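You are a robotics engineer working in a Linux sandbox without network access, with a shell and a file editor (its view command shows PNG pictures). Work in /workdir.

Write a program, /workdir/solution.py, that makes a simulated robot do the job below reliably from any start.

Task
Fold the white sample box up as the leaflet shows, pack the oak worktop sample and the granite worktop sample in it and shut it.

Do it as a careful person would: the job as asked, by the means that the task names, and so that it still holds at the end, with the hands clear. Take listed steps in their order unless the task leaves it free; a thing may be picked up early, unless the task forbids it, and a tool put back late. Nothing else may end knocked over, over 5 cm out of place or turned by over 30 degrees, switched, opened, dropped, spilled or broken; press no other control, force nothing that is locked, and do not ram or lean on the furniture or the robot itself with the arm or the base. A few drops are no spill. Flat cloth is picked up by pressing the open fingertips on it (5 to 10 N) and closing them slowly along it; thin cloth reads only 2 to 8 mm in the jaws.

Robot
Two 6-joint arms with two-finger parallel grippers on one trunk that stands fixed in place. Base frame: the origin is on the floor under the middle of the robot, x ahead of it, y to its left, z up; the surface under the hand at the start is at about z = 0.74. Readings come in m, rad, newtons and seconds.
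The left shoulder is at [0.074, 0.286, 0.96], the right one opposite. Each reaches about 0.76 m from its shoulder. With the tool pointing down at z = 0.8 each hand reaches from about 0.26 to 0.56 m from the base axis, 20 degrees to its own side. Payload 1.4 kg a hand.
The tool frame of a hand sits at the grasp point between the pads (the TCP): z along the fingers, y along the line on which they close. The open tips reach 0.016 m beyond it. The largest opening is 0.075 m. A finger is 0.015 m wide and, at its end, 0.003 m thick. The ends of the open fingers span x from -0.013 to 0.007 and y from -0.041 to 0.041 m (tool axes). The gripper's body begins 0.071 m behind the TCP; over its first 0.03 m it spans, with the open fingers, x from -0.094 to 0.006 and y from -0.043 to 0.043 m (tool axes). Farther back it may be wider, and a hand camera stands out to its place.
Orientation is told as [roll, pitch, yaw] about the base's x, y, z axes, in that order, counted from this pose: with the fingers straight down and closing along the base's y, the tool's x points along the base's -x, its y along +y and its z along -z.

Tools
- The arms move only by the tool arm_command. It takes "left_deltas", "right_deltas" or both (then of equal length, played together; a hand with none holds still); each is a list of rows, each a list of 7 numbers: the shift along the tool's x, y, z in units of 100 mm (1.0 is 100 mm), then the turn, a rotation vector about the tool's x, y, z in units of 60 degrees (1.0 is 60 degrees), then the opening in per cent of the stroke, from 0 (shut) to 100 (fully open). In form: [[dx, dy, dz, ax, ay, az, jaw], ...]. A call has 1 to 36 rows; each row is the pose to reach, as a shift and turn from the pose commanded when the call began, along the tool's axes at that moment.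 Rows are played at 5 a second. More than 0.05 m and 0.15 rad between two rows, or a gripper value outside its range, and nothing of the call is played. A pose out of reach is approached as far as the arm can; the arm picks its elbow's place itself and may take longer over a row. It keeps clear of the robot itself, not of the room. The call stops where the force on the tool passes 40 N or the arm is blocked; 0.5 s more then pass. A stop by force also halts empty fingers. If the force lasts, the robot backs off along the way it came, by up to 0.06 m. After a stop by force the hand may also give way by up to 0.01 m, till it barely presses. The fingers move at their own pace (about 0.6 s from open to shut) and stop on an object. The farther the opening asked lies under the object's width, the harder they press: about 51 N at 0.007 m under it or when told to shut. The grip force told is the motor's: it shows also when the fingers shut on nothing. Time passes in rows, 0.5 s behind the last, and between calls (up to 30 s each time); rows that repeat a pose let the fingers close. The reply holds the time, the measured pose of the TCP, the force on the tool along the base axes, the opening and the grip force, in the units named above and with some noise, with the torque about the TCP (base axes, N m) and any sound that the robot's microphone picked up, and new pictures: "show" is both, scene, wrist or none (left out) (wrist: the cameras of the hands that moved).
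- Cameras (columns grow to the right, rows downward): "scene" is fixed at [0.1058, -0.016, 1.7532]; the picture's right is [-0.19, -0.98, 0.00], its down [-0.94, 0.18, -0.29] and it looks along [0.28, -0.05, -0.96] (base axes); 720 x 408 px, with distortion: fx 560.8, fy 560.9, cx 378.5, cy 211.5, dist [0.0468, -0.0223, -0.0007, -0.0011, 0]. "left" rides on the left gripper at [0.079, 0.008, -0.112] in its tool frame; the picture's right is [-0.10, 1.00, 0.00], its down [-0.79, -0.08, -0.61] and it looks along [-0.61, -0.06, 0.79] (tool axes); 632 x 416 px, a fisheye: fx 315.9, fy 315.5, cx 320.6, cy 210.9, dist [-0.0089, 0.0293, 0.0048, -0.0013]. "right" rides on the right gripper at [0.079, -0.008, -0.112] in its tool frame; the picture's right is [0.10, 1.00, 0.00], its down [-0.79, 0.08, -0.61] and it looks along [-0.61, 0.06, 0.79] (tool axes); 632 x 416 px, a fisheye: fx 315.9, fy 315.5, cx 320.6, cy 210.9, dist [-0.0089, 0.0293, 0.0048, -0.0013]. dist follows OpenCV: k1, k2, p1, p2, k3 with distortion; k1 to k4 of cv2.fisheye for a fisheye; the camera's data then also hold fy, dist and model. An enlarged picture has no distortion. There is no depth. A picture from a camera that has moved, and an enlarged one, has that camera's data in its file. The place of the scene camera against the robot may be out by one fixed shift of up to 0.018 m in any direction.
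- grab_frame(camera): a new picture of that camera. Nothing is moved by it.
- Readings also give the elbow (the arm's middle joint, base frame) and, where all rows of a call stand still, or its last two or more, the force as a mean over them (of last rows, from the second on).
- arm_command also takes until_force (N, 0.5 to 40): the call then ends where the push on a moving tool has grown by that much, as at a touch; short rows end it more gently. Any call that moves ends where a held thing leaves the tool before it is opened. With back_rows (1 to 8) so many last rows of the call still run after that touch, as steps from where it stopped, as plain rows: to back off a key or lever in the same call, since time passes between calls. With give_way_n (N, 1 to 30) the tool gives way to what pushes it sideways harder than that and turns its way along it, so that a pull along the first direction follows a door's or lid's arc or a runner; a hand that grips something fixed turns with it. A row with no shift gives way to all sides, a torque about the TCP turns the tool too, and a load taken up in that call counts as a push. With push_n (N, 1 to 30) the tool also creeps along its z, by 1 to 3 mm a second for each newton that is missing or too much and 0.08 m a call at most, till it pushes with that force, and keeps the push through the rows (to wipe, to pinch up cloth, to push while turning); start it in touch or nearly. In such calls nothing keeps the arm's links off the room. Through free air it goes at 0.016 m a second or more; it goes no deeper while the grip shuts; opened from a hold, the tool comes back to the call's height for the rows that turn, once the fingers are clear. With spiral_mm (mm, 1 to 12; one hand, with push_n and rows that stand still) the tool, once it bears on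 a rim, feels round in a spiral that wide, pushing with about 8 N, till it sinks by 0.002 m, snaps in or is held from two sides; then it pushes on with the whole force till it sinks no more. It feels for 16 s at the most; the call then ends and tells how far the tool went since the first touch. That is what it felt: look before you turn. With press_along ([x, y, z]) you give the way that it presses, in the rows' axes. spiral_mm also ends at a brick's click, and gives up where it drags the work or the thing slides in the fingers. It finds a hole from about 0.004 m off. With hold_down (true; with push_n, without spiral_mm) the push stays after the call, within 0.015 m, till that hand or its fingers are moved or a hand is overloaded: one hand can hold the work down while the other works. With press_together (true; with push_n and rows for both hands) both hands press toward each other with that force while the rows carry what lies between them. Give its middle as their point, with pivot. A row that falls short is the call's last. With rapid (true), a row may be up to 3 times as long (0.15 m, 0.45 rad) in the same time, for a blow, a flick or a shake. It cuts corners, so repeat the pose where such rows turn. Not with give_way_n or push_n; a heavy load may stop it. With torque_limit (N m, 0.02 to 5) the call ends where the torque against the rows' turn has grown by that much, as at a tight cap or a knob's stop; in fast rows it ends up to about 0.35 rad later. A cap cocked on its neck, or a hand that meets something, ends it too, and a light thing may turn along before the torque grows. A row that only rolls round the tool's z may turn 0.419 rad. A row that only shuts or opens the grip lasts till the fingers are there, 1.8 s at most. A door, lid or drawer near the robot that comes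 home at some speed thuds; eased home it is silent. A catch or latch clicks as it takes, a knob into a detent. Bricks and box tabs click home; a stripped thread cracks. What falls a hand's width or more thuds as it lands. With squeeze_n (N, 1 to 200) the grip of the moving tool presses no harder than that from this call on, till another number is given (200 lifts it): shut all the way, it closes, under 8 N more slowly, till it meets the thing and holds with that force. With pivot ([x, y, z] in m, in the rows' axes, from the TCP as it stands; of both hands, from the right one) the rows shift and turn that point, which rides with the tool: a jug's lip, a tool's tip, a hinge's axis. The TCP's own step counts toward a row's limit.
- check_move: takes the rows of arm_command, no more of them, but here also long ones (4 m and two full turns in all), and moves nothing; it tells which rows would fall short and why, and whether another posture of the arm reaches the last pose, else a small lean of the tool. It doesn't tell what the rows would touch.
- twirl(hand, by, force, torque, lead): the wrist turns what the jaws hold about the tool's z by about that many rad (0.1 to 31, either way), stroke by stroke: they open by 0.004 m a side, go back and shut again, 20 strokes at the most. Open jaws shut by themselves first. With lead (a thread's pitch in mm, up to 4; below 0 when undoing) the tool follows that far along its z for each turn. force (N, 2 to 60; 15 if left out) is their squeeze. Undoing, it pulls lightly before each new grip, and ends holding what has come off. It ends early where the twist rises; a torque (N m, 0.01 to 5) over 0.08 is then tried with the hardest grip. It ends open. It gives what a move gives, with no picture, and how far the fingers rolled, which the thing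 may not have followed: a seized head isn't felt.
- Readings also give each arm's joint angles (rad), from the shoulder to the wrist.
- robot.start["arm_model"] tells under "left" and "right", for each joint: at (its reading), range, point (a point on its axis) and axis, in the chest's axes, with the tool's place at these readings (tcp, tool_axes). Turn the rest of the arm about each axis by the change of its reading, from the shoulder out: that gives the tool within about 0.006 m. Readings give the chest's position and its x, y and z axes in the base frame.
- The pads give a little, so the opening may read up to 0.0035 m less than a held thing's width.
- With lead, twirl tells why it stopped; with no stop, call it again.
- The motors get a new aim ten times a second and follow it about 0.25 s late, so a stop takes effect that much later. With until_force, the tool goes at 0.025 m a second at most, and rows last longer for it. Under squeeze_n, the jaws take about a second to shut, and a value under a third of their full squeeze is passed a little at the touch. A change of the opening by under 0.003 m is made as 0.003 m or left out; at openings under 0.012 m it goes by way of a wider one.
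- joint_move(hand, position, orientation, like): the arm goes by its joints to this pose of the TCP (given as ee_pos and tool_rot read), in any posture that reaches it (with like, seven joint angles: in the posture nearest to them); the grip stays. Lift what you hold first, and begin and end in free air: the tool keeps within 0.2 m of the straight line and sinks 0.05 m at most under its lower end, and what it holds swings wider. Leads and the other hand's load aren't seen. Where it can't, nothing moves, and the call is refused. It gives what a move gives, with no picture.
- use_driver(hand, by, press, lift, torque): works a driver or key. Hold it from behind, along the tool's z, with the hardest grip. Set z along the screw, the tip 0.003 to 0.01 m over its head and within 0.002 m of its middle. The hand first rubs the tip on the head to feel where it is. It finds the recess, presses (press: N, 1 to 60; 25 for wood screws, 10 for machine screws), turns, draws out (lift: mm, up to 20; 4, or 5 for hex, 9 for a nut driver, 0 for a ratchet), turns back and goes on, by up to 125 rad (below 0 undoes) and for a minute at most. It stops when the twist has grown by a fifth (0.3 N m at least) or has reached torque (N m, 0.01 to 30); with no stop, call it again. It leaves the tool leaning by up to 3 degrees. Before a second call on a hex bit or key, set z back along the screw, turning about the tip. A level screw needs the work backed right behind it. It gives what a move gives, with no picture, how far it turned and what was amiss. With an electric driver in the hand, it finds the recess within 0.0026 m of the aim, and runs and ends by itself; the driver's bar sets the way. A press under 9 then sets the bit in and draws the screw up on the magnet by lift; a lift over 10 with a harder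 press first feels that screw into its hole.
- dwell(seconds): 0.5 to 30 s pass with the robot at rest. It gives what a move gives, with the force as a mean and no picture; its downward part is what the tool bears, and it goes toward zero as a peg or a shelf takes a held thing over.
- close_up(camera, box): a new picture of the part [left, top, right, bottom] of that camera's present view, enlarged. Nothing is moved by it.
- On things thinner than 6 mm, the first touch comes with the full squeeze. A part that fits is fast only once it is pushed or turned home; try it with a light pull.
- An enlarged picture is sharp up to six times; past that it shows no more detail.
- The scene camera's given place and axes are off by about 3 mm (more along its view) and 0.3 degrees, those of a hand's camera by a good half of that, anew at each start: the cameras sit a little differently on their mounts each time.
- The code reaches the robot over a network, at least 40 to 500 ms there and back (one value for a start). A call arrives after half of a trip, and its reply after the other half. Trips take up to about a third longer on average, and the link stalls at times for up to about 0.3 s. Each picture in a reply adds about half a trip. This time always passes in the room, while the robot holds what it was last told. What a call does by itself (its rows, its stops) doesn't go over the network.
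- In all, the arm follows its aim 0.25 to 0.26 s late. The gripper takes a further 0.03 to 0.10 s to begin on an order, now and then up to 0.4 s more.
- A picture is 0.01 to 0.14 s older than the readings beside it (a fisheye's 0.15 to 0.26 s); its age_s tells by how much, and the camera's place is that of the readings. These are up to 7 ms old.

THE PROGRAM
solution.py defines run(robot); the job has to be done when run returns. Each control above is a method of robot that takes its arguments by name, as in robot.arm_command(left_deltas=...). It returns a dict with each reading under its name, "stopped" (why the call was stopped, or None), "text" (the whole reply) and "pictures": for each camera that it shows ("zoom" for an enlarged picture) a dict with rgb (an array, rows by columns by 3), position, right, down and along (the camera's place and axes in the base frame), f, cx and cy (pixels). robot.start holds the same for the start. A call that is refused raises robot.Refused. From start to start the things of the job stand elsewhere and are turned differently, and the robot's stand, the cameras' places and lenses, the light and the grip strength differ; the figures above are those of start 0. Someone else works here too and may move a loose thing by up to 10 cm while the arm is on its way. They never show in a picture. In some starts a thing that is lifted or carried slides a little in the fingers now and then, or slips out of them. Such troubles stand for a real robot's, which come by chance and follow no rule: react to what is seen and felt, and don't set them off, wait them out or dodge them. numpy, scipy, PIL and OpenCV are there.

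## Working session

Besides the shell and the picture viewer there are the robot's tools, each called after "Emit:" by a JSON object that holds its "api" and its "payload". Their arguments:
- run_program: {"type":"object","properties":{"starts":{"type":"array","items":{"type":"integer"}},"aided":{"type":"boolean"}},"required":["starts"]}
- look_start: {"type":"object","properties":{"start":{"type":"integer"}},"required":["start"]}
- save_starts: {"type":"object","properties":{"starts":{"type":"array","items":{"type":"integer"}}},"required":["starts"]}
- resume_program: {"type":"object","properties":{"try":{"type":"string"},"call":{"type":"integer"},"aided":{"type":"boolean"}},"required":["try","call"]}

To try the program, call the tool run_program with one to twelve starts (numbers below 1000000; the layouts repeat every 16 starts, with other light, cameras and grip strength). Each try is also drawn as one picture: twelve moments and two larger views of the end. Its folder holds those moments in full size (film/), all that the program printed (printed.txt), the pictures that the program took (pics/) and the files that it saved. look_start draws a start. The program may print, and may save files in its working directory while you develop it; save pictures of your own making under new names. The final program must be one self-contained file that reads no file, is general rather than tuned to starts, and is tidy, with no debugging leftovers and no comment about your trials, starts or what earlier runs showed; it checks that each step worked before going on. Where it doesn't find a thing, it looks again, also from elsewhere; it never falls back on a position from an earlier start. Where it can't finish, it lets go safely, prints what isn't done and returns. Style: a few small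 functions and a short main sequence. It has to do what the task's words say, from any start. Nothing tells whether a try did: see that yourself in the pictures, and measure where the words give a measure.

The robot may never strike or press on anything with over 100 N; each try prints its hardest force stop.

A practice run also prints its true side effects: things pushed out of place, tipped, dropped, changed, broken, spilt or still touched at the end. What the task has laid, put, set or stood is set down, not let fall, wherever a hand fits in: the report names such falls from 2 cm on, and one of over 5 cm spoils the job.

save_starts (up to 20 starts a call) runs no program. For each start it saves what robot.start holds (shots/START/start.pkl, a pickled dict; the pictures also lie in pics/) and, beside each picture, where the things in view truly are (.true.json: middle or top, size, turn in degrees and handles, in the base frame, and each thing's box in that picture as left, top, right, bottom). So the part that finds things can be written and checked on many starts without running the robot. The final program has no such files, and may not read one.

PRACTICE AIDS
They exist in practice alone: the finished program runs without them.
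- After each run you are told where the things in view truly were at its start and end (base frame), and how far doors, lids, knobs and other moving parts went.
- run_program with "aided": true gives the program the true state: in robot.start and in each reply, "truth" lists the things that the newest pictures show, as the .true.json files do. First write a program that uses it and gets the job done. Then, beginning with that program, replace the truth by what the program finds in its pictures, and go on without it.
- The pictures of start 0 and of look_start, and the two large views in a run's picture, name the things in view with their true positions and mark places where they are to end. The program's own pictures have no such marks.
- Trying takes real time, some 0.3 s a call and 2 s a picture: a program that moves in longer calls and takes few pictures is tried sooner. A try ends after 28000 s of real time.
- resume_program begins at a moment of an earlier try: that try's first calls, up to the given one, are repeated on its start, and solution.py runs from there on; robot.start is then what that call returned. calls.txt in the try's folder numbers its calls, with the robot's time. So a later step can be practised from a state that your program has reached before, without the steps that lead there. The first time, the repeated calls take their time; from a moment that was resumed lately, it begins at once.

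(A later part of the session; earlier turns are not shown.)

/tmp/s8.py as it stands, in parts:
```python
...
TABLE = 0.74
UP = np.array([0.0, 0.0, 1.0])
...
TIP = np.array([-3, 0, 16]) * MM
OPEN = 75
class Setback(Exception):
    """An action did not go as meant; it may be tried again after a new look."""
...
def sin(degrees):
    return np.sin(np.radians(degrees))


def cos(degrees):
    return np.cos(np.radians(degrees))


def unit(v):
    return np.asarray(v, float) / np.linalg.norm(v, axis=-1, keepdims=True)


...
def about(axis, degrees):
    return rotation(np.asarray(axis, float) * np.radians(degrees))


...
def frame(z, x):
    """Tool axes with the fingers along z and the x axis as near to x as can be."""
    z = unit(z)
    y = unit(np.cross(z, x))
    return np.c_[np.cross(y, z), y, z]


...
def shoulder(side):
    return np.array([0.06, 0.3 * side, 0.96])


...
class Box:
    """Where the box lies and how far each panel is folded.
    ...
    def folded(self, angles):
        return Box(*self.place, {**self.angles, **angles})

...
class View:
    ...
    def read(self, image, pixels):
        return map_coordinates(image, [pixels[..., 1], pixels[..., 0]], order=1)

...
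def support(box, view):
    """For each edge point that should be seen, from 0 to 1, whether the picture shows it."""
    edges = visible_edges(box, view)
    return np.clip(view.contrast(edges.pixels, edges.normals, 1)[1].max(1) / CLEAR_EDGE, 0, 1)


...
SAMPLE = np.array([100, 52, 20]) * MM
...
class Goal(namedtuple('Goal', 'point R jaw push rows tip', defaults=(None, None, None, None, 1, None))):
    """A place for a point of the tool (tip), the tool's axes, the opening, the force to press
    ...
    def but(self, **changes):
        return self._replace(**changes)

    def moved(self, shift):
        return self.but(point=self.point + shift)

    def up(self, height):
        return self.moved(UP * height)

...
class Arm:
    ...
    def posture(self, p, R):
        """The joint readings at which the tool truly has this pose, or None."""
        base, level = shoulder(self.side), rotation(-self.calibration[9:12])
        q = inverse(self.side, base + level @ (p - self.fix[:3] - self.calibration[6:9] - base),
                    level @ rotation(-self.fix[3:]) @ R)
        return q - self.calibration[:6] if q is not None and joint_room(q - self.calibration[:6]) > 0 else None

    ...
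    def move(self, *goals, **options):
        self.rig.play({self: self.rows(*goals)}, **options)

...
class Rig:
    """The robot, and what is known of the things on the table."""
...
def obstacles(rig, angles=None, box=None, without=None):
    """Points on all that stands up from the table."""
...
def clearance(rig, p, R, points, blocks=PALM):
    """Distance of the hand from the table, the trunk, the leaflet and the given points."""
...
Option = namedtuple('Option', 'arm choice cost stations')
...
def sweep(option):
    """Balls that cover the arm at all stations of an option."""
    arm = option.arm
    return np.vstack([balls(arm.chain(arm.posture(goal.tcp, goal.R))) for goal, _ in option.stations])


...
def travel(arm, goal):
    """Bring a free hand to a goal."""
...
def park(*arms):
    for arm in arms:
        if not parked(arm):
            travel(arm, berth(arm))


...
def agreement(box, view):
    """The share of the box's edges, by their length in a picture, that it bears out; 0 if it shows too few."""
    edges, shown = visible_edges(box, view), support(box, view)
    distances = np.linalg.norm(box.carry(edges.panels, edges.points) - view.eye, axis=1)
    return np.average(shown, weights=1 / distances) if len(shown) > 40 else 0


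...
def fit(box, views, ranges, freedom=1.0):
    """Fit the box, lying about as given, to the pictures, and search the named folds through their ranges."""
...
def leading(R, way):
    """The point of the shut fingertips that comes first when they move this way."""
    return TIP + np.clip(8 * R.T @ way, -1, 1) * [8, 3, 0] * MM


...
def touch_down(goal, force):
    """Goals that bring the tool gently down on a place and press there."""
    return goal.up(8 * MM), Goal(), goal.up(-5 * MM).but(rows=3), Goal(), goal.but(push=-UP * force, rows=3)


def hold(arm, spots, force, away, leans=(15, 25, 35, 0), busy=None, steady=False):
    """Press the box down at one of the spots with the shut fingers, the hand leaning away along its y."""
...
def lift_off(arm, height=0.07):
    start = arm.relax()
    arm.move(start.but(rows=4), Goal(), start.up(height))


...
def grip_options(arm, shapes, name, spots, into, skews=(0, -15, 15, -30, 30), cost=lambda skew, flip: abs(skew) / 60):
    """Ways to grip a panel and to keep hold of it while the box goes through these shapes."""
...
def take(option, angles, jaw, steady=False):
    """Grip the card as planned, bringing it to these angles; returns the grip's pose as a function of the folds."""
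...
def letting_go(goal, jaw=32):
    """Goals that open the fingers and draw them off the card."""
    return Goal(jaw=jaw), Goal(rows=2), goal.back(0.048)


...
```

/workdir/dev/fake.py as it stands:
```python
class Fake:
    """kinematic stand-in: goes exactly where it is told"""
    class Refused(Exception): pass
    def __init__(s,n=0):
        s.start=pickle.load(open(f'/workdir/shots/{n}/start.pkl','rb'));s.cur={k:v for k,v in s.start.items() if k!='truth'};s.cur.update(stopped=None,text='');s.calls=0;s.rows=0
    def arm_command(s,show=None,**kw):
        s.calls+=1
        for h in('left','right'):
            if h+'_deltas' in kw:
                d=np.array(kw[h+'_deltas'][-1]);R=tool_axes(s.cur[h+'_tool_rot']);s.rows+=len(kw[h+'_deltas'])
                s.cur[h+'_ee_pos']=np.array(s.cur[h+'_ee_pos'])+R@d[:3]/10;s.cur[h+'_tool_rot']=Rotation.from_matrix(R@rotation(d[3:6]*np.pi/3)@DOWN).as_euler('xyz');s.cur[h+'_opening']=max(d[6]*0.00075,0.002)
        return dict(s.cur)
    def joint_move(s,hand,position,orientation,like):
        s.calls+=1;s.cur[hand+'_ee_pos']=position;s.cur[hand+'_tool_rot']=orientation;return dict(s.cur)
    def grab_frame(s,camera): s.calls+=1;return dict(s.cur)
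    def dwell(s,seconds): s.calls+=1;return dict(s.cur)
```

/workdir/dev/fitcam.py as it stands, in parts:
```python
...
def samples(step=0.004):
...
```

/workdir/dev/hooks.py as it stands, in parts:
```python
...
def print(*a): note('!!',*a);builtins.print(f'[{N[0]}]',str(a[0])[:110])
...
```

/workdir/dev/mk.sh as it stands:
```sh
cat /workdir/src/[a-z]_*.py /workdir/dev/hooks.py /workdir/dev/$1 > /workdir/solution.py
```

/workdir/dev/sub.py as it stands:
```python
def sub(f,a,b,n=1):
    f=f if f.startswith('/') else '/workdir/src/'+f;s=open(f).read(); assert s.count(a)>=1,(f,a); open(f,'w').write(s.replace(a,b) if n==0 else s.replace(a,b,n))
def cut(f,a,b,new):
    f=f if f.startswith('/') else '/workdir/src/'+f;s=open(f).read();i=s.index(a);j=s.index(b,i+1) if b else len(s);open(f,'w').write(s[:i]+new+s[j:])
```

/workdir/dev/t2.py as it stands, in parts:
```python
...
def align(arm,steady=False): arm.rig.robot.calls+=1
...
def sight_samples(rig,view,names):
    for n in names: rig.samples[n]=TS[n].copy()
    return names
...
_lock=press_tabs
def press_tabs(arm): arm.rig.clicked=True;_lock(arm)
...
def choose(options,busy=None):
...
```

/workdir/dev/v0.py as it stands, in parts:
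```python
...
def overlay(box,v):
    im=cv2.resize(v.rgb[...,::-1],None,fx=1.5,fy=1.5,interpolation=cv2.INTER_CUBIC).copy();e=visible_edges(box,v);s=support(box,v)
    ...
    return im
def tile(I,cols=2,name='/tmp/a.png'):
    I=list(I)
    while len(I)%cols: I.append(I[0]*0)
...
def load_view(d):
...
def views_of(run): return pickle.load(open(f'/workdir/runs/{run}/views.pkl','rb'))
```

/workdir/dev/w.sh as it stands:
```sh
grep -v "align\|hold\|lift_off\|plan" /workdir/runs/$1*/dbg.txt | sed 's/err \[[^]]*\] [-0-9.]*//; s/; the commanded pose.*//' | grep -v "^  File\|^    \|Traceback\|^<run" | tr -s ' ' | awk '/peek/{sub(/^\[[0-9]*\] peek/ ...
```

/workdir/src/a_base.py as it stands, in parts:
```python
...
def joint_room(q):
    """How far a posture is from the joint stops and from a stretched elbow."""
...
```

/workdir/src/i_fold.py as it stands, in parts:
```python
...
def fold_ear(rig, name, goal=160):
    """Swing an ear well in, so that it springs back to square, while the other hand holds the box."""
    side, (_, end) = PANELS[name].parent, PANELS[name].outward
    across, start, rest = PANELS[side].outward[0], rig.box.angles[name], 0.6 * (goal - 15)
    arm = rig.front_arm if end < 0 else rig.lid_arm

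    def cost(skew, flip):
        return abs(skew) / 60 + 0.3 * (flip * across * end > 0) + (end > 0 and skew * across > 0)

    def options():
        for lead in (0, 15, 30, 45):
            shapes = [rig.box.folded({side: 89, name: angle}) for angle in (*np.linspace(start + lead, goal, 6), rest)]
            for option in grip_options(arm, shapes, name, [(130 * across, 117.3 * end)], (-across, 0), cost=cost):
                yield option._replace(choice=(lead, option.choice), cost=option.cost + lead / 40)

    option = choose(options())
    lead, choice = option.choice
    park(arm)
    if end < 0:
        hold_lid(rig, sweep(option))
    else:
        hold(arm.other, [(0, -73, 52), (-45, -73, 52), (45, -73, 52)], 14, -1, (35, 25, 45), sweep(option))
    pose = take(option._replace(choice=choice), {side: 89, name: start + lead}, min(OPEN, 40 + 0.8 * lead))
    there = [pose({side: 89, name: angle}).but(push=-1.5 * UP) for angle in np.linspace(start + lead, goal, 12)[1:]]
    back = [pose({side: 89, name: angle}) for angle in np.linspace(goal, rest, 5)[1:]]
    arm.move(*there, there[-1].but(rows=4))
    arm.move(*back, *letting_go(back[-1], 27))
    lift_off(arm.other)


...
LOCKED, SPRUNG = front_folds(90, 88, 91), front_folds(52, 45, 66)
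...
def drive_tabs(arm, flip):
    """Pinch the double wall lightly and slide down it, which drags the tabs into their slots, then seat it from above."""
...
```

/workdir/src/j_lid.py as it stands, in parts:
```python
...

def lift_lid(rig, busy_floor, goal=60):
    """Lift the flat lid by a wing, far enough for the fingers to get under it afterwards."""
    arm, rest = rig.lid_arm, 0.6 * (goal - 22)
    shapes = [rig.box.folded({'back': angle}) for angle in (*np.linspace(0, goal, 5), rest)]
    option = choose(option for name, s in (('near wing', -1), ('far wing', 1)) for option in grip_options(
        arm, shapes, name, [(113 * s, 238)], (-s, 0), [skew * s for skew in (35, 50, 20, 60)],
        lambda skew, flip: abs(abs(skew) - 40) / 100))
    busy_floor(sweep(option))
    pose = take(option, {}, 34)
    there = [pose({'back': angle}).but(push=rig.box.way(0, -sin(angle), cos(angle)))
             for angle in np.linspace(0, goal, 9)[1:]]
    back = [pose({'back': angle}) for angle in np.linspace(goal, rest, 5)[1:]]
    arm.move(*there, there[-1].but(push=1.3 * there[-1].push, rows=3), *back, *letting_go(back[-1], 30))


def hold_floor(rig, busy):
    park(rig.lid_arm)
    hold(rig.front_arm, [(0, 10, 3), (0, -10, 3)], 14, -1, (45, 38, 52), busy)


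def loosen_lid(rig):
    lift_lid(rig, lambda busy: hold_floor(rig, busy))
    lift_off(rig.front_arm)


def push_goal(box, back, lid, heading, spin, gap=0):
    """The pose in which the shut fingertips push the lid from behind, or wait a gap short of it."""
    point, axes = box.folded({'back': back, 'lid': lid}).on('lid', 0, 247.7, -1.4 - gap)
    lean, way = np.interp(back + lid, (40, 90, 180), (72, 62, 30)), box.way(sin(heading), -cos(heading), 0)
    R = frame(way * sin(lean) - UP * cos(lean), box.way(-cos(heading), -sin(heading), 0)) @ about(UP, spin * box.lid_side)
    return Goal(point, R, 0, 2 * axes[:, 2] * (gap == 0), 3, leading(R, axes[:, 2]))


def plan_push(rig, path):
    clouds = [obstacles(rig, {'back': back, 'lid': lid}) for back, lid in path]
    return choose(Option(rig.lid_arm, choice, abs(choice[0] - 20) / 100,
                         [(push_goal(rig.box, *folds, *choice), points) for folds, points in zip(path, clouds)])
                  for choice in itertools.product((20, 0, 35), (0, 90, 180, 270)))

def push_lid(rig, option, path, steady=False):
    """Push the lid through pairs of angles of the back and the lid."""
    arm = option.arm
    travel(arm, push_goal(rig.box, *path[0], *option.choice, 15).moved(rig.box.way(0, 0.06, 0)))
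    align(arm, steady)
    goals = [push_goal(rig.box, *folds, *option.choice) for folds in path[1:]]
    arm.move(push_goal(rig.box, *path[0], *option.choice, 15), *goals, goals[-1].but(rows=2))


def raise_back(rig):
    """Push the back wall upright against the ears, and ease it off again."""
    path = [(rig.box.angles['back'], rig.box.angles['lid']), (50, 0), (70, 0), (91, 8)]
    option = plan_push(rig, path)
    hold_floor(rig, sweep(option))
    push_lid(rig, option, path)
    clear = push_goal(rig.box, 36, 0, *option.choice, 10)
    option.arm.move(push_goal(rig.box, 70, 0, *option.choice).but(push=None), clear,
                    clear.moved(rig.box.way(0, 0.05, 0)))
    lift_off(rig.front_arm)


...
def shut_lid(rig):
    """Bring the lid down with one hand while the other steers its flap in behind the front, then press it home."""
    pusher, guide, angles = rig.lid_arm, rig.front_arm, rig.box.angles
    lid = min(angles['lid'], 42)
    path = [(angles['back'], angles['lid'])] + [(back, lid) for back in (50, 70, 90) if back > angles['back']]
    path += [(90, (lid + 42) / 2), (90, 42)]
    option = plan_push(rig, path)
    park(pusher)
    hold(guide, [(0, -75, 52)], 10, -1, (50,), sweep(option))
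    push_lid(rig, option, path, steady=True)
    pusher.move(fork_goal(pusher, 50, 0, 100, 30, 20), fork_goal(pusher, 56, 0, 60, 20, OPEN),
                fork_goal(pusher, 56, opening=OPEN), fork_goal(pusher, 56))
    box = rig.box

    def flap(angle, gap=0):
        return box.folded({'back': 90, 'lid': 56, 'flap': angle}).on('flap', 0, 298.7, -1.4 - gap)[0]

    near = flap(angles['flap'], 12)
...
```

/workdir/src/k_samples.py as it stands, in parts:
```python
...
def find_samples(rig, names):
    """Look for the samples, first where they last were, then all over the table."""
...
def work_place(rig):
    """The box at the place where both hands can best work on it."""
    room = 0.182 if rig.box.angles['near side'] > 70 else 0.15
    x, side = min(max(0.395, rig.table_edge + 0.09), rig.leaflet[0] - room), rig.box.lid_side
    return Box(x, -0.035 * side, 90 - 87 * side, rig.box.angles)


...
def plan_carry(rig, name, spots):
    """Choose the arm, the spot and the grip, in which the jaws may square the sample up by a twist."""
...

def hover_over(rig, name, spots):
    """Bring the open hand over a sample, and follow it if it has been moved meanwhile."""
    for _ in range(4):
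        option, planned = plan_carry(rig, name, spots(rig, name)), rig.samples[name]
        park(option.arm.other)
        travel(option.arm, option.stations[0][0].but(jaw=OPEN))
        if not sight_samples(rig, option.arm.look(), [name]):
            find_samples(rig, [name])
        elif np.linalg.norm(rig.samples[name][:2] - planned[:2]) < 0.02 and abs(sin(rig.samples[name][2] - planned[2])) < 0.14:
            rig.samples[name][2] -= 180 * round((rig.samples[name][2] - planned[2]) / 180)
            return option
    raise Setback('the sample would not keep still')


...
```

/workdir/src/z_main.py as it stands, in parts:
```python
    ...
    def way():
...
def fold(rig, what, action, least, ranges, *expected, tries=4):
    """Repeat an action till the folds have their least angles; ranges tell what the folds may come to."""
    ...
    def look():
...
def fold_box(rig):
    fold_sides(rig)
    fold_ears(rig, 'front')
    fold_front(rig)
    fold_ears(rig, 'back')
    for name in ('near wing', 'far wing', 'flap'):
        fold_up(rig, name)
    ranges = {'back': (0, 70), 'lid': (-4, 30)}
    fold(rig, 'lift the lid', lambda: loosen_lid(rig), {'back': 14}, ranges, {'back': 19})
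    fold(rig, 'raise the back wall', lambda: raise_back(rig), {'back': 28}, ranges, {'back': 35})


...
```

```bash
cd /workdir; sh dev/w.sh 115 70
```

```text
 nw=91.9
[417] take l [-85.3 238.3 29.9] aim [-82.3 238. 32.3] F [ 0.3 -0.1 1.6] o 2.1 nw=90.5
[419] lift_lid l [-80.3 236.1 136.7] aim [-82.4 235.4 135.1] F [-1.6 -0.8 -3.4] o 30.2 back=18.7 lid=-1.4 
[426] see top=90/81* inner=91/98* back=17/19 lid=1/-1 ffe=81/90* moved [1.5 3.8 0.7] 0.90 0.81 
[433] !! raise the back wall: the box is not as it was; looking again
[444] see top=90/81* inner=91/98* back=16/19 lid=2/-1 ffe=79/90* moved [ 1.6 2.2 -0.3] 0.91 0.82 
[452] push_lid l [ -0.9 57. 172.6] aim [ 0. 58.1 171.1] F [-0.7 2.7 -0.2] o 0.0 lid=16.3 back=90.5 fbe=90.0 nbe=90.1
[454] raise_back l [ 2.5 272.3 93.9] aim [ -0. 271.7 92.7] F [-1.7 -2.4 -1.8] o 0.0 nbe=87.8 back=37.1 fbe=84.5 lid=2.6 
[461] see top=90/81* inner=91/98* back=37/37 lid=3/3 ffe=78/90* moved [ 8.1 18.1 4.1] 0.89 0.81
[464] oak [416. 380. 90.] 
[471] see top=90/81* inner=91/98* ffe=79/90* moved [1.4 2.4 0.1] 0.88 0.80
[474] oak [352. -24. 93.] 
[476] granite [ 476. -440. 162.] 
[483] see top=91/81* inner=91/98* ffe=79/90* moved [-0.2 0.6 0.2] 0.90 0.60
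[485] granite [428. -24. 90.] 
[485] packed 
[491] !! shut the lid: the box is not as it was; looking again
[501] see top=91/81* inner=91/98* back=36/37 lid=3/2 flap=53/56 ffe=78/90* moved [1. 4.1 0.1] 0.75 0.53
[501] !! END could not shut the lid
[501] ['fold', 'ensure']
[501] real 126
```

```bash
cd /workdir; grep "align" runs/115*/dbg.txt | tr -s ' ' | cut -c1-150; cat dev/v0.py; grep -n "^def agreement" -A22 src/f_find.py src/c_see.py | cut -d- -f3- | head -60
```

```text
[412] align hold r [-2.3 0.1 0.4] [ 0.1 -0. -0. 0.1 -0.1 0.1] err [-8. 0.4] 0.0
[416] align take l [ 2.7 -1. -0.9] [-0.4 0.6 0.9 -0.1 -0.6 0. ] err [-6.3 -3.7] -0.9
[429] align hold r [-1.4 -1.4 0.2] [ 0.8 -0.4 0.4 0. 0. 0.1] err [-6.2 -1.2] 0.1
[433] align push_lid l [0. 0. 0.] [0. 0. 0. 0. 0. 0.] err [-6.2 -1.2] 0.1
[447] align hold r [-2.2 -1.6 0.3] [ 0.1 -0.2 0. 0. -0.1 0.1] err [-6.9 -0.6] 0.1
[451] align push_lid l [ -5.9 -16.4 -4.4] [-0. 0.2 -0.9 0.2 0.1 0.1] err [-13.9 -18. ] -4.3
[487] align hold r [-1.9 -4.1 -0.9] [-0.1 0. -0.3 0.1 -0.1 -0.1] err [-6.4 -1. ] -0.7
[491] align push_lid l [0. 0. 0.] [0. 0. 0. 0. 0. 0.] err [-6.4 -1. ] -0.7
import pickle,numpy as np,sys,time,glob
for f in sorted(glob.glob('/workdir/src/[a-z]_*.py')): exec(compile(open(f).read(),f,'exec'))
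np.set_printoptions(precision=1, suppress=True, linewidth=200)
OLD=dict(ls='near side',rs='far side',lfe='near front ear',rfe='far front ear',lbe='near back ear',rbe='far back ear',lw='near wing',rw='far wing')
def overlay(box,v):
    im=cv2.resize(v.rgb[...,::-1],None,fx=1.5,fy=1.5,interpolation=cv2.INTER_CUBIC).copy();e=visible_edges(box,v);s=support(box,v)
    im[cv2.resize(v.free,None,fx=1.5,fy=1.5,interpolation=cv2.INTER_NEAREST)==0,0]=160
    for p,k in zip(e.pixels,s): cv2.circle(im,tuple(np.int32(((p+0.5)*1.5-0.5)*16)),14,(0,int(255*k),int(255*(1-k))),-1,cv2.LINE_AA,4)
    return im
def tile(I,cols=2,name='/tmp/a.png'):
    I=list(I)
    while len(I)%cols: I.append(I[0]*0)
    cv2.imwrite(name,np.vstack([np.hstack(I[i:i+cols]) for i in range(0,len(I),cols)]))
def load_view(d):
    fx,fy,cx,cy,k=d['lens'];rgb=cv2.imdecode(d['jpg'],1);v=View(dict(f=fx,fy=fy,cx=cx,cy=cy,dist=k,rgb=rgb),*d['mounted'],d['pivot'])
    v.free=np.unpackbits(d['free'])[:rgb.shape[0]*rgb.shape[1]].reshape(rgb.shape[:2]);v.joints,v.mount=d['joints'],d['mount'];return v
def views_of(run): return pickle.load(open(f'/workdir/runs/{run}/views.pkl','rb'))
src/f_find.py:3:def agreement(box, view):
    """The share of the box's edges, by their length in a picture, that it bears out; 0 if it shows too few."""
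    edges, shown = visible_edges(box, view), support(box, view)
    distances = np.linalg.norm(box.carry(edges.panels, edges.points) - view.eye, axis=1)
    return np.average(shown, weights=1 / distances) if len(shown) > 40 else 0


def register(box, view, yaws):
    """Find the flat blank in a picture whose camera may be some degrees off; returns a sighting or None."""
    best = None
    for guess in [box] + locate(box, view, yaws):
        view.correct(np.zeros(6))
        _, information = refine(guess, [view], freedom=0, doubt=(0.02, 0.08), reaches=(24, 16, 12, 8, 5, 3, 2, 2))
        score = evidence(guess, [view])
        if agreement(guess, view) > 0.7 and score > 35 and (best is None or score > best[0]):
            best = score, guess, view.error, information[3:, 3:]
    if best is None:
        return None
    view.correct(best[2])
    noise = np.linalg.inv(best[3]) + np.diag(np.repeat([1e-3, 3e-3], 3) ** 2)
    return Sighting(view, best[1], np.linalg.cholesky(np.linalg.inv(noise)).T)
```

```bash
cd /workdir/dev; cat > t8.py <<'E'
from v0 import *
run=sys.argv[1];I=[]
for d in views_of(run):
    if d['n'] in eval(sys.argv[2]):
        v=load_view(d);b=Box(*d['box'][0],d['box'][1]);s=fit(b,[v],{},0.2)
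        print(d['n'],d['hand'],len(support(b,v)),round(agreement(s,v),2),(s.place-b.place)*[1e3,1e3,1],v.error*[1e3,1e3,1e3,57,57,57])
        I.append(cv2.resize(overlay(s,v),None,fx=0.66,fy=0.66,interpolation=cv2.INTER_AREA))
tile(I)
E
python t8.py 115_start3 '(433,451,491,501)'
```

```text
433 left 92 0.36 [ 1.5 15.9  1.7] [ 0.3  0.   0.5 -0.1 -0.1 -0. ]
451 left 91 0.42 [ -5.9 -16.4  -4.4] [-0.   0.2 -0.9  0.2  0.1  0.1]
491 left 215 0.31 [-11.3   0.9  -2.7] [-0.4 -0.5 -0.1 -0.   0.2 -0.1]
501 left 284 0.57 [8.7 2.6 1.9] [ 0.7 -1.5  0.3  0.1  0.3  0.4]
```

View /tmp/a.png

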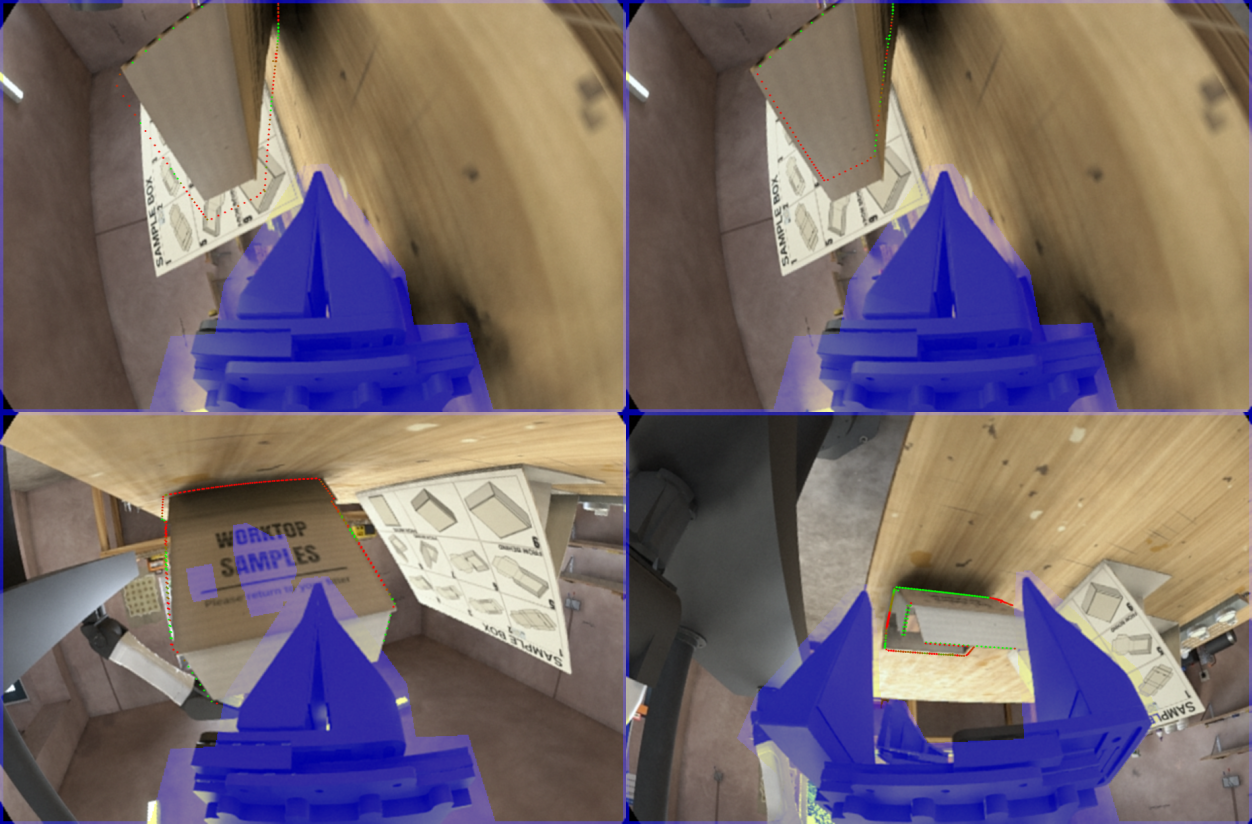

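```bash
cd /workdir; python - <<'E'
s=open('src/j_lid.py').read()
s=s.replace("def push_lid(rig, option, path, steady=False):","def push_lid(rig, option, path):").replace("    align(arm, steady)\n","").replace("push_lid(rig, option, path, steady=True)","push_lid(rig, option, path)")
a=s.index("def lift_lid");b=s.index("def push_goal")
s=s[:a]+'''def hold_floor(rig, busy):
    park(rig.lid_arm)
    hold(rig.front_arm, [(0, 10, 3), (0, -10, 3)], 14, -1, (45, 38, 52), busy)


def lift_lid(rig, goal=60):
    """Lift the flat lid by a wing, far enough for the fingers to get under it afterwards."""
    arm, rest = rig.lid_arm, 0.6 * (goal - 22)
    shapes = [rig.box.folded({'back': angle}) for angle in (*np.linspace(0, goal, 5), rest)]
    option = choose(option for name, s in (('near wing', -1), ('far wing', 1)) for option in grip_options(
        arm, shapes, name, [(113 * s, 238)], (-s, 0), [skew * s for skew in (35, 50, 20, 60)],
        lambda skew, flip: abs(abs(skew) - 40) / 100))
    hold_floor(rig, sweep(option))
    pose = take(option, {}, 34)
    there = [pose({'back': angle}).but(push=rig.box.way(0, -sin(angle), cos(angle)))
             for angle in np.linspace(0, goal, 9)[1:]]
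    back = [pose({'back': angle}) for angle in np.linspace(goal, rest, 5)[1:]]
    arm.move(*there, there[-1].but(push=1.3 * there[-1].push, rows=3), *back, *letting_go(back[-1], 30))
    lift_off(rig.front_arm)


'''+s[b:]
open('src/j_lid.py','w').write(s)
E
sed -i 's/loosen_lid/lift_lid/' src/z_main.py dev/t2.py
cat > dev/h2.py <<'E'
FROM=('115_start3',485);WATCH=('shut_lid',);ASSIST=False
def main(rig):
    fold(rig, 'shut the lid', lambda: shut_lid(rig), {'back': 82, 'lid': 85},
         {'back': (10, 94), 'lid': (0, 100), 'flap': (0, 100)}, {'back': 88, 'lid': 94, 'flap': 86},tries=1)
    park(*rig.arms)
E
sh dev/mk.sh h2.py
```

```text
(no output)
```

Emit:
{"api": "resume_program", "payload": {"try": "115_start3", "call": 485, "aided": true}}

```text
start 3: the program ran to its end; ended at 1444 s after 32 calls; force stops 0; side effects: none; picture: runs/116_start3/film.png
truly, at the start (base frame, m): white sample box middle [0.449, -0.16, 0.741], turned -8.0 degrees; oak worktop sample middle [0.5, 0.295, 0.75], turned 128.0 degrees; white sample box inside top [0.45, -0.159, 0.743], turned -8.0 degrees; granite worktop sample middle [0.479, -0.438, 0.75], turned 162.0 degrees; white sample box inner wall middle [0.426, -0.315, 0.741], turned to 0.0 degrees (shut 90.0, open 0.0); white sample box left front ear middle [0.325, -0.245, 0.741], turned to -0.0 degrees (shut 90.0, open 0.0); short pine block middle [0.55, 0.68, 0.91], turned -5.0 degrees; white sample box wall top middle [0.431, -0.288, 0.741], turned to -0.0 degrees (shut 90.0, open 0.0); white sample box front wall middle [0.435, -0.26, 0.741], turned to -0.0 degrees (shut 90.0, open 0.0); white sample box lid flap middle [0.492, 0.125, 0.741], turned to 0.0 degrees (shut 90.0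, open 0.0); white sample box left lid wing middle [0.379, 0.053, 0.741], turned to 0.0 degrees (shut 90.0, open 0.0); white sample box left side middle [0.339, -0.144, 0.741], turned to 0.0 degrees (shut 90.0, open 0.0)
truly, at the end (base frame, m): white sample box inside top [0.396, -0.034, 0.743], turned 4.0 degrees; white sample box wall top middle [0.4, -0.109, 0.791], turned to 81.6 degrees (shut 90.0, open 0.0); white sample box front wall middle [0.401, -0.112, 0.766], turned to 89.5 degrees (shut 90.0, open 0.0); white sample box inner wall middle [0.4, -0.105, 0.767], turned to 97.5 degrees (shut 90.0, open 0.0); white sample box left side middle [0.309, -0.041, 0.766], turned to 89.7 degrees (shut 90.0, open 0.0); white sample box left lid wing middle [0.314, -0.036, 0.769], turned to 90.0 degrees (shut 90.0, open 0.0); white sample box back wall middle [0.391, 0.042, 0.766], turned to 87.6 degrees (shut 90.0, open 0.0); white sample box lid middle [0.395, -0.028, 0.788], turned to 94.7 degrees (shut 90.0, open 0.0); short pine block middle [0.55, 0.68, 0.91], turned -5.0 degrees; white sample box right side middle [0.482, -0.03, 0.766], turned to 89.7 degrees (shut 90.0, open 0.0)
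truly, parts that move: white sample box inner wall turns from 90 (shut) to 0 (open) degrees: 0 at the start, 0 to 97.8 on the way, 97.5 at the end; white sample box left front ear turns from 90 (shut) to 0 (open) degrees: -0 at the start, -0 to -0 on the way, -0 at the end; white sample box wall top turns from 90 (shut) to 0 (open) degrees: -0 at the start, -0 to 81.6 on the way, 81.6 at the end; white sample box front wall turns from 90 (shut) to 0 (open) degrees: -0 at the start, -0 to 89.5 on the way, 89.5 at the end; white sample box lid flap turns from 90 (shut) to 0 (open) degrees: 0 at the start, 0 to 121.6 on the way, 85 at the end; white sample box left lid wing turns from 90 (shut) to 0 (open) degrees: 0 at the start, 0 to 91.9 on the way, 90 at the end; white sample box left side turns from 90 (shut) to 0 (open) degrees: 0 at the start, 0 to 89.7 on the way, 89.7 at the end; white sample box lid turns from 90 (shut) to 0 (open) degrees: -0 at the start, -1.4 to 94.7 on the way, 94.7 at the end
```

```bash
cd /workdir; sh dev/w.sh 116 70
```

```text
 
[491] push_lid l [ -2.9 -0. 135.7] aim [ -0. -3.9 142. ] F [-1.4 3.6 0.3] o 0.0 lid=41.5 back=90.5 nbe=90.1 fbe=90.0
[493] shut_lid l [-2.6 27.2 84.4] aim [ 0. 27.7 85.1] F [-0.6 1.2 1.6] o 69.2 lid=56.6
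[495] shut_lid r [ -2. -75.2 132. ] aim [ -0. -74.6 133.3] F [ 6.2 -1.6 -0.9] o 0.0 
[497] shut_lid l [-2.7 26.1 84.6] aim [ 0. 27.7 85.1] F [-1.6 4.2 2.3] o 69.2
[497] shut_lid r [ -0.6 -51. 107. ] aim [ 0. -53.4 102.7] F [ 0.4 -4.5 1.6] o 0.0 flap=101.9
[499] shut_lid l [-2.8 21.4 78.2] aim [-0. 23.4 78. ] F [-0.4 4.1 1.4] o 68.9
[499] shut_lid r [ -0.7 -51.9 81.7] aim [ -0. -54. 80.] F [-0.3 -1.7 1. ] o 0.0 flap=116.3 lid=63.8
[501] shut_lid l [-2.7 18.2 72.4] aim [ 0. 20.4 71.3] F [-2.5 6.4 3.7] o 66.3
[501] shut_lid r [ -0.9 -52.5 67.4] aim [ -0. -56. 67.] F [-0. -1.8 -0.3] o 0.0 flap=121.0 lid=69.8
[503] shut_lid l [-2.4 15.5 68. ] aim [-0. 18.3 64.2] F [-3.6 7.1 3.4] o 65.8
[503] shut_lid r [ -1.3 -53.6 58.5] aim [ 0. -58. 59.] F [-2.5 -1. 0.3] o 0.0 lid=73.8
[505] shut_lid l [-1.9 17. 62.8] aim [-0. 17.9 62.2] F [0.3 0.9 2.4] o 66.0
[505] shut_lid r [ 1.5 -75.9 61.2] aim [ 0. -76. 60.] F [-2.2 0.4 0.6] o 0.0 flap=95.4 back=89.1 lid=79.9
[507] shut_lid r [ -2.2 -55.4 44.9] aim [ 0. -52. 52.] F [-0.7 0.6 12.1] o 0.0 flap=86.1 lid=93.9 nbe=91.3 fbe=91.3
[509] shut_lid l [ -3.7 56.5 123.5] aim [ -3.1 56.2 123.5] F [-2.8 2. -2.4] o 74.9 
[511] shut_lid r [ -3.7 -66.8 136.2] aim [ -5. -67.4 135.6] F [-0.7 0.7 -1.3] o 0.0 back=87.6 nbe=89.4 fbe=89.4
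[516] see top=91/82* inner=92/98* back=87/88 lid=97/95 flap=52/85* moved [1.9 0.5 0.3] 0.84 0.56
[517] real 50
```

```bash
cd /workdir; ls runs/116_start3/film | tail -4; python -c "
from PIL import Image
im=Image.open('runs/116_start3/film.png');print(im.size)"
```

```text
08_1410s.png
09_1415s.png
10_1422s.png
11_1444s.png
(1280, 1000)
```

View /workdir/runs/116_start3/film.png

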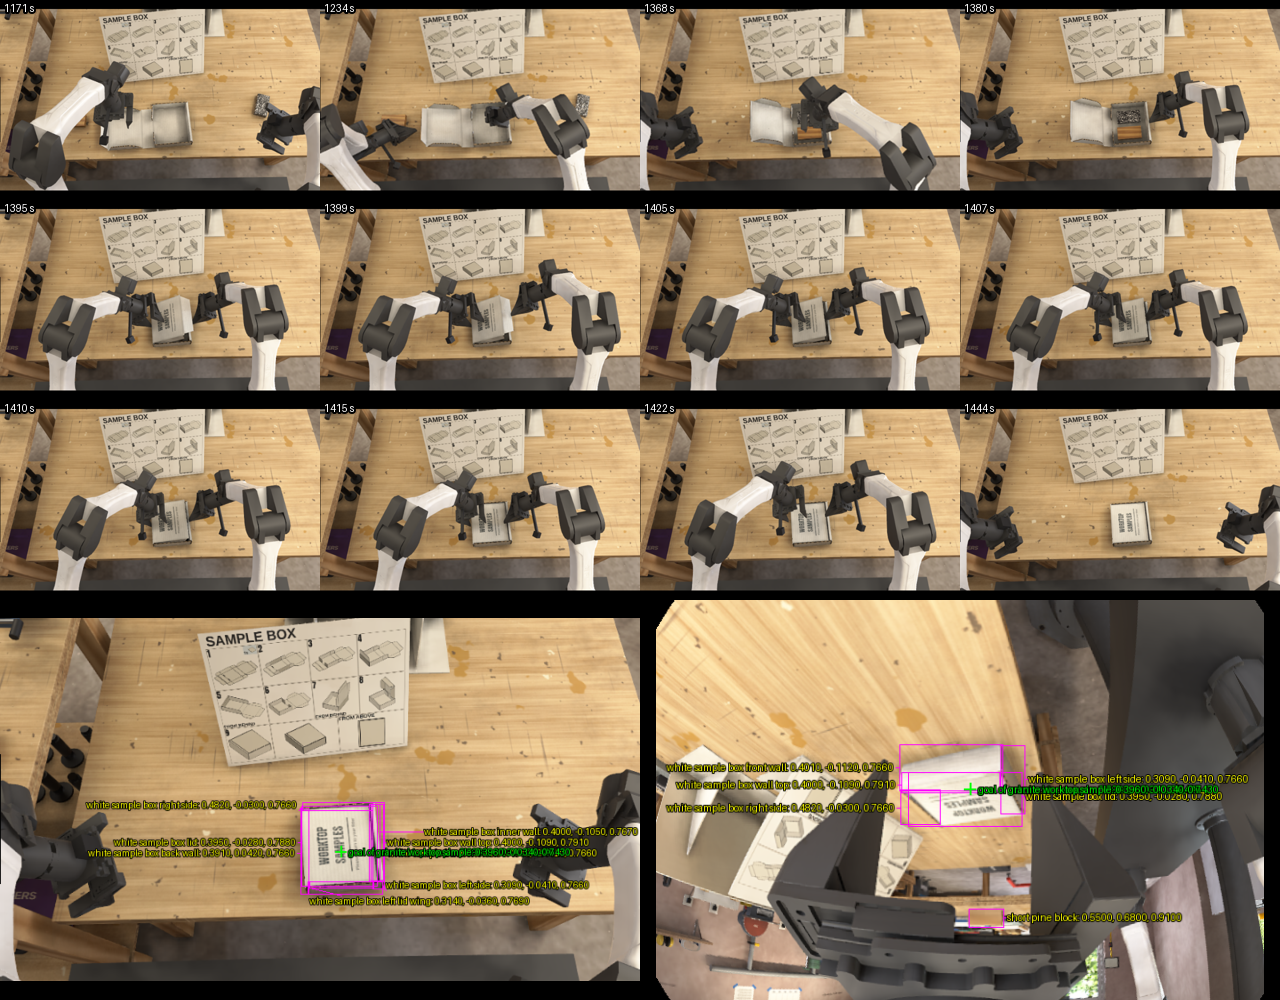

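```bash
cd /workdir; cat dev/t2.py; cat dev/dry.sh; sed -i 's/rig.table_edge + 0.09)/rig.table_edge + 0.07)/' src/k_samples.py; cd dev; python t2.py '[1,15]' 2>&1 | tail -12 | cut -c1-250
```

```text
exec(open('v0.py').read());exec(open('fake.py').read())
from geo import truth
import traceback
EDGE=[.21,.36,.32,.27,.16,.22,.26,.27,.26,.3,.25,.3,.21,.21,.3,.21];FOOT=[.55,.735,.68,.62,.555,.57,.61,.63,.585,.67,.655,.68,.56,.54,.68,.67]
V=len(sys.argv)>2;NEXT={};LOW=[]
def align(arm,steady=False): arm.rig.robot.calls+=1
def inspect(rig,ranges,*expected):
    rig.box=NEXT.pop('box',rig.box).folded(NEXT.pop('ang',expected[0] if expected else {}));shapes=[rig.box]
    chosen = np.isin(SURFACE_PANEL, [NAMES.index(name) for name in ranges or ['floor']])
    spot = (2 * shapes[-1].surface()[chosen].mean(0) + rig.box.centre) / 3
    arm = min(rig.arms, key=lambda arm: parked(arm) - 0.1 * arm.side * np.sign(spot[1]))
    park(arm.other);face(arm,spot,0.32);arm.other.look()
def sight_samples(rig,view,names):
    for n in names: rig.samples[n]=TS[n].copy()
    return names
_lever=lever
def lever(rig,name):
    _lever(rig,name);a=rig.box.angles[name];NEXT['ang']={name:min(0.6*(stroke_path(CREASES[name.split()[-1]],a)[2][-1][0]-12),78 if 'side' in name else 92) if a>5 else 20}
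_slide=slide_box
def slide_box(rig): _slide(rig);NEXT['box']=work_place(rig)
_carry=carry_sample
def carry_sample(rig,name,spots):
    _carry(rig,name,spots);TS[name]=rig.samples[name].copy();LOW.append(f'{name}>{TS[name][:2].round(2).tolist()}')
    if name=='oak': rig.robot.w=0
_lock=press_tabs
def press_tabs(arm): arm.rig.clicked=True;_lock(arm)
_choose=choose
def choose(options,busy=None):
    who=traceback.extract_stack()[-2].name;t=time.time()
    try: o=_choose(options,busy)
    except Setback: LOW.append('NO '+who);raise
    m=2-o.cost
    if V and who!='face': print('  ',who,o.arm.name,str(o.choice)[-70:],round(m,2),round(time.time()-t,1))
    if who=='bear_on_wall': LOW.append(f'{m:.1f} {(o.arm.rig.box.axes.T@o.choice.R)[:,[2,0]].T.round(2).tolist()} {(o.arm.rig.box.axes.T@(o.choice.point-o.arm.rig.box.centre))[0]:.3f} {o.arm.strength(o.choice):.0f}')
    if m<0.8: LOW.append(f'{who}:{m:.1f}')
    return o
_op=Arm.opening
Arm.opening=lambda s:51 if traceback.extract_stack()[-2].name=='carry_sample' else _op(s)
def let_go(rig): raise
for n in eval(sys.argv[1]):
    t=time.time();rig=Rig(Fake(n));C,yaw,T=truth(n);LOW.clear()
    rig.box=Box(*C[:2],(np.degrees(yaw)+90)%360-90);rig.table_edge=EDGE[n];rig.leaflet=(FOOT[n],C[1]-.25,C[1]+.25);rig.bare[:]=(PLAN[...,0]>EDGE[n])
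    TS={k:np.r_[T[k+' worktop sample']['centre'][:2],T[k+' worktop sample']['yaw']] for k in('oak','granite')}
    try: park(*rig.arms);find_samples(rig,('oak','granite'));fold_box(rig);pack_samples(rig);shut_box(rig);park(*rig.arms);r='ok'
    except (Unfinished,Setback) as e: r=str(e)+' '+str([f.name for f in traceback.extract_tb(sys.exc_info()[2])][-7:])
    print(n,r,LOW,rig.robot.calls,rig.robot.rows,round(time.time()-t),flush=True)
cd /workdir/dev; (python3 t2.py 'range(0,8)' > /tmp/a.txt &  python3 t2.py 'range(8,16)' > /tmp/b.txt; wait); cat /tmp/a.txt /tmp/b.txt | sed "s/'//g; s/oak>\[0.3[3-7], -*0.0[0-9]\], granite>\[0.4[0-9], -*0.0[0-9]\]//" | cut -c1-260
Traceback (most recent call last):
  File "/workdir/dev/t2.py", line 25, in <module>
    _lock=press_tabs
          ^^^^^^^^^^
NameError: name 'press_tabs' is not defined
```

```bash
cd /workdir; python - <<'E'
s=open('src/k_samples.py').read()
a=s.index("def hover_over");b=s.index("def carry_sample")
s=s[:a]+'''def drag_sample(rig, name):
    """Press on a sample that cannot be gripped where it lies, and drag it towards the middle of its hand's reach."""
    here, points = np.r_[rig.samples[name][:2], TABLE + SAMPLE[2]], obstacles(rig, without=name)
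    arm = rig.arms[int(here[1] < 0)]
    way, outward = (unit(span * [1, 1, 0]) for span in ([0.42, 0.42 * arm.side, 0] - here, here - shoulder(arm.side)))

    def options():
        for lean, spin in itertools.product((0, 20, 35, 50), (0, 90, 180, 270)):
            R = frame(outward * sin(lean) - UP * cos(lean), outward) @ about(UP, spin)
            start = Goal(here, R, 0, tip=leading(R, -UP))
            path = start.up(0.05), start, start.moved(0.07 * way), start.moved(0.07 * way).up(0.05)
            yield Option(arm, path, lean / 100, [(goal, points) for goal in path])

    above, start, end, clear = choose(options()).choice
    park(arm.other)
    travel(arm, above)
    arm.move(*touch_down(start, 6), end.but(push=-6 * UP + 2 * way, rows=10), Goal(rows=2), clear)


def hover_over(rig, name, spots):
    """Bring the open hand over a sample, and follow it if it has been moved meanwhile."""
    for _ in range(6):
        planned = rig.samples[name]
        try:
            option = plan_carry(rig, name, spots(rig, name))
        except NoWay:
            drag_sample(rig, name)
            find_samples(rig, [name])
            continue
        park(option.arm.other)
        travel(option.arm, option.stations[0][0].but(jaw=OPEN))
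        if not sight_samples(rig, option.arm.look(), [name]):
            find_samples(rig, [name])
            continue
        change = rig.samples[name] - planned
        if np.linalg.norm(change[:2]) < 0.02 and abs(sin(change[2])) < 0.14:
            rig.samples[name][2] -= 180 * round(change[2] / 180)
            return option
    raise Setback('the hand could not be brought over the sample')


'''+s[b:]
open('src/k_samples.py','w').write(s)
s=open('dev/t2.py').read()
s=s.replace("_lock=press_tabs\ndef press_tabs(arm): arm.rig.clicked=True;_lock(arm)","_lock=drive_tabs\ndef drive_tabs(arm,flip): arm.rig.clicked=True;_lock(arm,flip)\n_drag=drag_sample\ndef drag_sample(rig,name): _drag(rig,name);TS[name][:2]=rig.arms[int(TS[name][1]<0)].pose(TIP)[0][:2];LOW.append(f'drag{TS[name].round(2)}')")
import re
s=re.sub(r"    if who=='bear_on_wall'.*\n","",s)
open('dev/t2.py','w').write(s)
E
sh dev/dry.sh
```

```text
0 ok [oak>[0.41, 0.38], fold_ear:0.7, oak>[0.33, -0.03], granite>[0.4, -0.03]] 342 4012 10
fold the far back ear in: no way to reach it; looking again
1 no way to reach it [ensure, ensure, prepared_action, <lambda>, fold_ear, choose, choose] [granite>[0.45, -0.45], fold_ear:0.7, NO fold_ear] 176 1935 5
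2 ok [oak>[0.42, 0.48], granite>[0.45, -0.44], fold_ear:0.7, ] 339 3899 9
3 ok [oak>[0.41, 0.38], fold_ear:0.7, ] 335 3963 10
4 ok [granite>[0.41, -0.46], fold_ear:0.7, oak>[0.33, -0.03], granite>[0.4, -0.03]] 337 3920 10
5 ok [oak>[0.41, 0.38], fold_ear:0.7, ] 334 3953 9
6 ok [oak>[0.41, 0.38], fold_ear:0.7, ] 334 3949 10
7 ok [oak>[0.41, 0.38], granite>[0.41, -0.46], fold_ear:0.7, ] 338 4012 11
8 ok [plan_stroke:0.5, fold_ear:0.7, ] 323 3894 9
9 ok [oak>[0.41, 0.38], fold_ear:0.7, ] 332 3930 9
10 ok [NO plan_stroke, oak>[0.41, 0.38], fold_ear:0.7, ] 333 3912 10
11 ok [oak>[0.41, 0.38], fold_ear:0.7, ] 332 3881 10
12 ok [oak>[0.41, 0.44], fold_ear:0.7, oak>[0.41, 0.03], granite>[0.34, 0.03]] 333 3902 9
13 ok [NO plan_stroke, granite>[0.45, -0.44], fold_ear:0.7, oak>[0.32, -0.03], granite>[0.39, -0.03]] 338 3999 10
14 ok [granite>[0.41, -0.46], fold_ear:0.7, ] 327 3834 10
15 ok [granite>[0.41, -0.45], fold_ear:0.7, NO plan_carry, drag[ 0.6  0.2 90. ], plan_carry:0.1, ] 332 3873 9
```

```bash
cd /workdir/dev; grep -n "LIMITS\|RANGE\|def joint_room" -A3 ../src/a_base.py | head -24; cat > t9.py <<'E'
exec(open('v0.py').read());exec(open('fake.py').read())
rig=Rig(Fake(1));rig.table_edge=.36;rig.leaflet=(.735,-.25,.25)
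for x in (0.395,0.43):
  rig.box=Box(x,-0.035,3).folded({**LOCKED,'near side':89,'far side':89,'near front ear':90,'far front ear':90,'near back ear':87,'far back ear':-12})
  name='far back ear';side='far side';arm=rig.lid_arm
  for lead in (0,30):
    shapes=[rig.box.folded({side:89,name:a}) for a in (*np.linspace(-12+lead,160,6),87)]
    for o in grip_options(arm,shapes,name,[(130,117.3)],(-1,0),(0,-15,15,30)):
        Q=[arm.posture(g.tcp,g.R) for g,_ in o.stations]
        print(x,lead,o.choice[3:],[None if q is None else int(100*joint_room(q)) for q in Q],int(1e3*min(clearance(rig,g.tcp,g.R,p) for g,p in o.stations)))
E
python t9.py | grep -v "None, None, None, None"
```

```text
121:def joint_room(q):
122-    """How far a posture is from the joint stops and from a stretched elbow."""
123-    return -1 if q is None else min((q - LOWER).min(), (UPPER - q).min(), 0.4 * (q[2] + 1.33))
124-
0.395 0 (0, 1) [26, 26, 30, 30, 30, 30, 30, 23, 30] 64
0.395 0 (0, -1) [27, None, 27, None, None, None, 31, 14, None] 64
0.395 0 (-15, 1) [None, None, 18, None, None, None, 19, 31, None] 30
0.395 0 (-15, -1) [14, None, 17, None, None, None, 21, 27, None] 49
0.395 0 (15, 1) [35, 47, 38, 47, 50, 46, 37, 14, 47] 49
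0.395 0 (15, -1) [38, None, 35, None, None, None, 40, None, None] 33
0.395 0 (30, 1) [41, 62, 42, 60, 65, 59, 41, None, 60] 23
0.395 0 (30, -1) [43, None, 42, None, None, None, 42, None, None] 7
0.395 30 (0, 1) [26, 26, 30, 30, 30, 30, 30, 23, 30] 64
0.395 30 (15, 1) [46, 47, 46, 50, 49, 44, 34, 14, 47] 49
0.395 30 (30, 1) [59, 62, 58, 65, 63, 54, 36, None, 60] 23
0.43 0 (0, 1) [None, None, 13, 13, 13, 13, 13, 13, 13] 64
0.43 0 (0, -1) [23, None, 27, None, None, None, 26, None, None] 64
0.43 0 (-15, -1) [None, None, 19, None, None, None, 17, 5, None] 49
0.43 0 (15, 1) [21, 39, 25, 37, 42, 38, 26, None, 39] 49
0.43 0 (15, -1) [29, None, 32, None, None, None, 33, None, None] 33
0.43 0 (30, 1) [28, 56, 31, 52, 58, 52, 32, None, 54] 23
0.43 0 (30, -1) [31, None, 33, None, None, None, 36, None, None] 7
0.43 30 (0, 1) [None, None, 13, 13, 13, 13, 13, 13, 13] 64
0.43 30 (15, 1) [36, 39, 36, 41, 41, 35, 22, None, 39] 49
0.43 30 (30, 1) [51, 56, 50, 58, 57, 47, 26, None, 54] 23
```

```bash
cd /workdir; python - <<'E'
import sys;sys.path.insert(0,'/workdir/dev')
from sub import *
sub('src/i_fold.py',"""            for option in grip_options(arm, shapes, name, [(130 * across, 117.3 * end)], (-across, 0), cost=cost):""","""            for option in grip_options(arm, shapes, name, [(130 * across, 117.3 * end)], (-across, 0), skews, cost):""")
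sub('src/i_fold.py',"""    arm = rig.front_arm if end < 0 else rig.lid_arm

    def cost""","""    arm, skews = rig.front_arm if end < 0 else rig.lid_arm, (0, -6, 6, -15, 15, -30, 30)

    def cost""")
sub('src/i_fold.py',"(end > 0 and skew * across > 0)","(end > 0) * max(0, skew * across / 15)")
sub('src/k_samples.py',"rig.table_edge + 0.07)","rig.table_edge + 0.06)")
E
cd dev; python t2.py '[1]' v | grep "fold_ear\|^1"; python t2.py '[0]' v | grep "fold_ear\|^0"
```

```text
   fold_ear right (15, ('near front ear', (-130, -117.3), (1, 0), 0, -1)) 1.32 0.1
   fold_ear right (0, ('far front ear', (130, -117.3), (-1, 0), 0, -1)) 1.45 0.1
   fold_ear left (45, ('near back ear', (-130, 117.3), (1, 0), 0, 1)) 0.71 0.1
1 no way to reach it ['ensure', 'ensure', 'prepared_action', '<lambda>', 'fold_ear', 'choose', 'choose'] ['granite>[0.45, -0.45]', 'fold_ear:0.7', 'NO fold_ear'] 176 1935 5
   fold_ear right (15, ('near front ear', (-130, -117.3), (1, 0), 15, -1)) 1.21 0.1
   fold_ear right (0, ('far front ear', (130, -117.3), (-1, 0), 0, -1)) 1.59 0.1
   fold_ear left (45, ('near back ear', (-130, 117.3), (1, 0), 0, 1)) 0.71 0.1
   fold_ear left (0, ('far back ear', (130, 117.3), (-1, 0), 0, 1)) 1.42 0.1
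0 ok ['oak>[0.41, 0.38]', 'fold_ear:0.7', 'oak>[0.33, -0.03]', 'granite>[0.4, -0.03]'] 342 4012 11Traceback (most recent call last):
  File "<stdin>", line 3, in <module>
  File "/workdir/dev/sub.py", line 2, in sub
    f=f if f.startswith('/') else '/workdir/src/'+f;s=open(f).read(); assert s.count(a)>=1,(f,a); open(f,'w').write(s.replace(a,b) if n==0 else s.replace(a,b,n))
                                                      ~~~~^^^
FileNotFoundError: [Errno 2] No such file or directory: '/workdir/src/src/i_fold.py'
```

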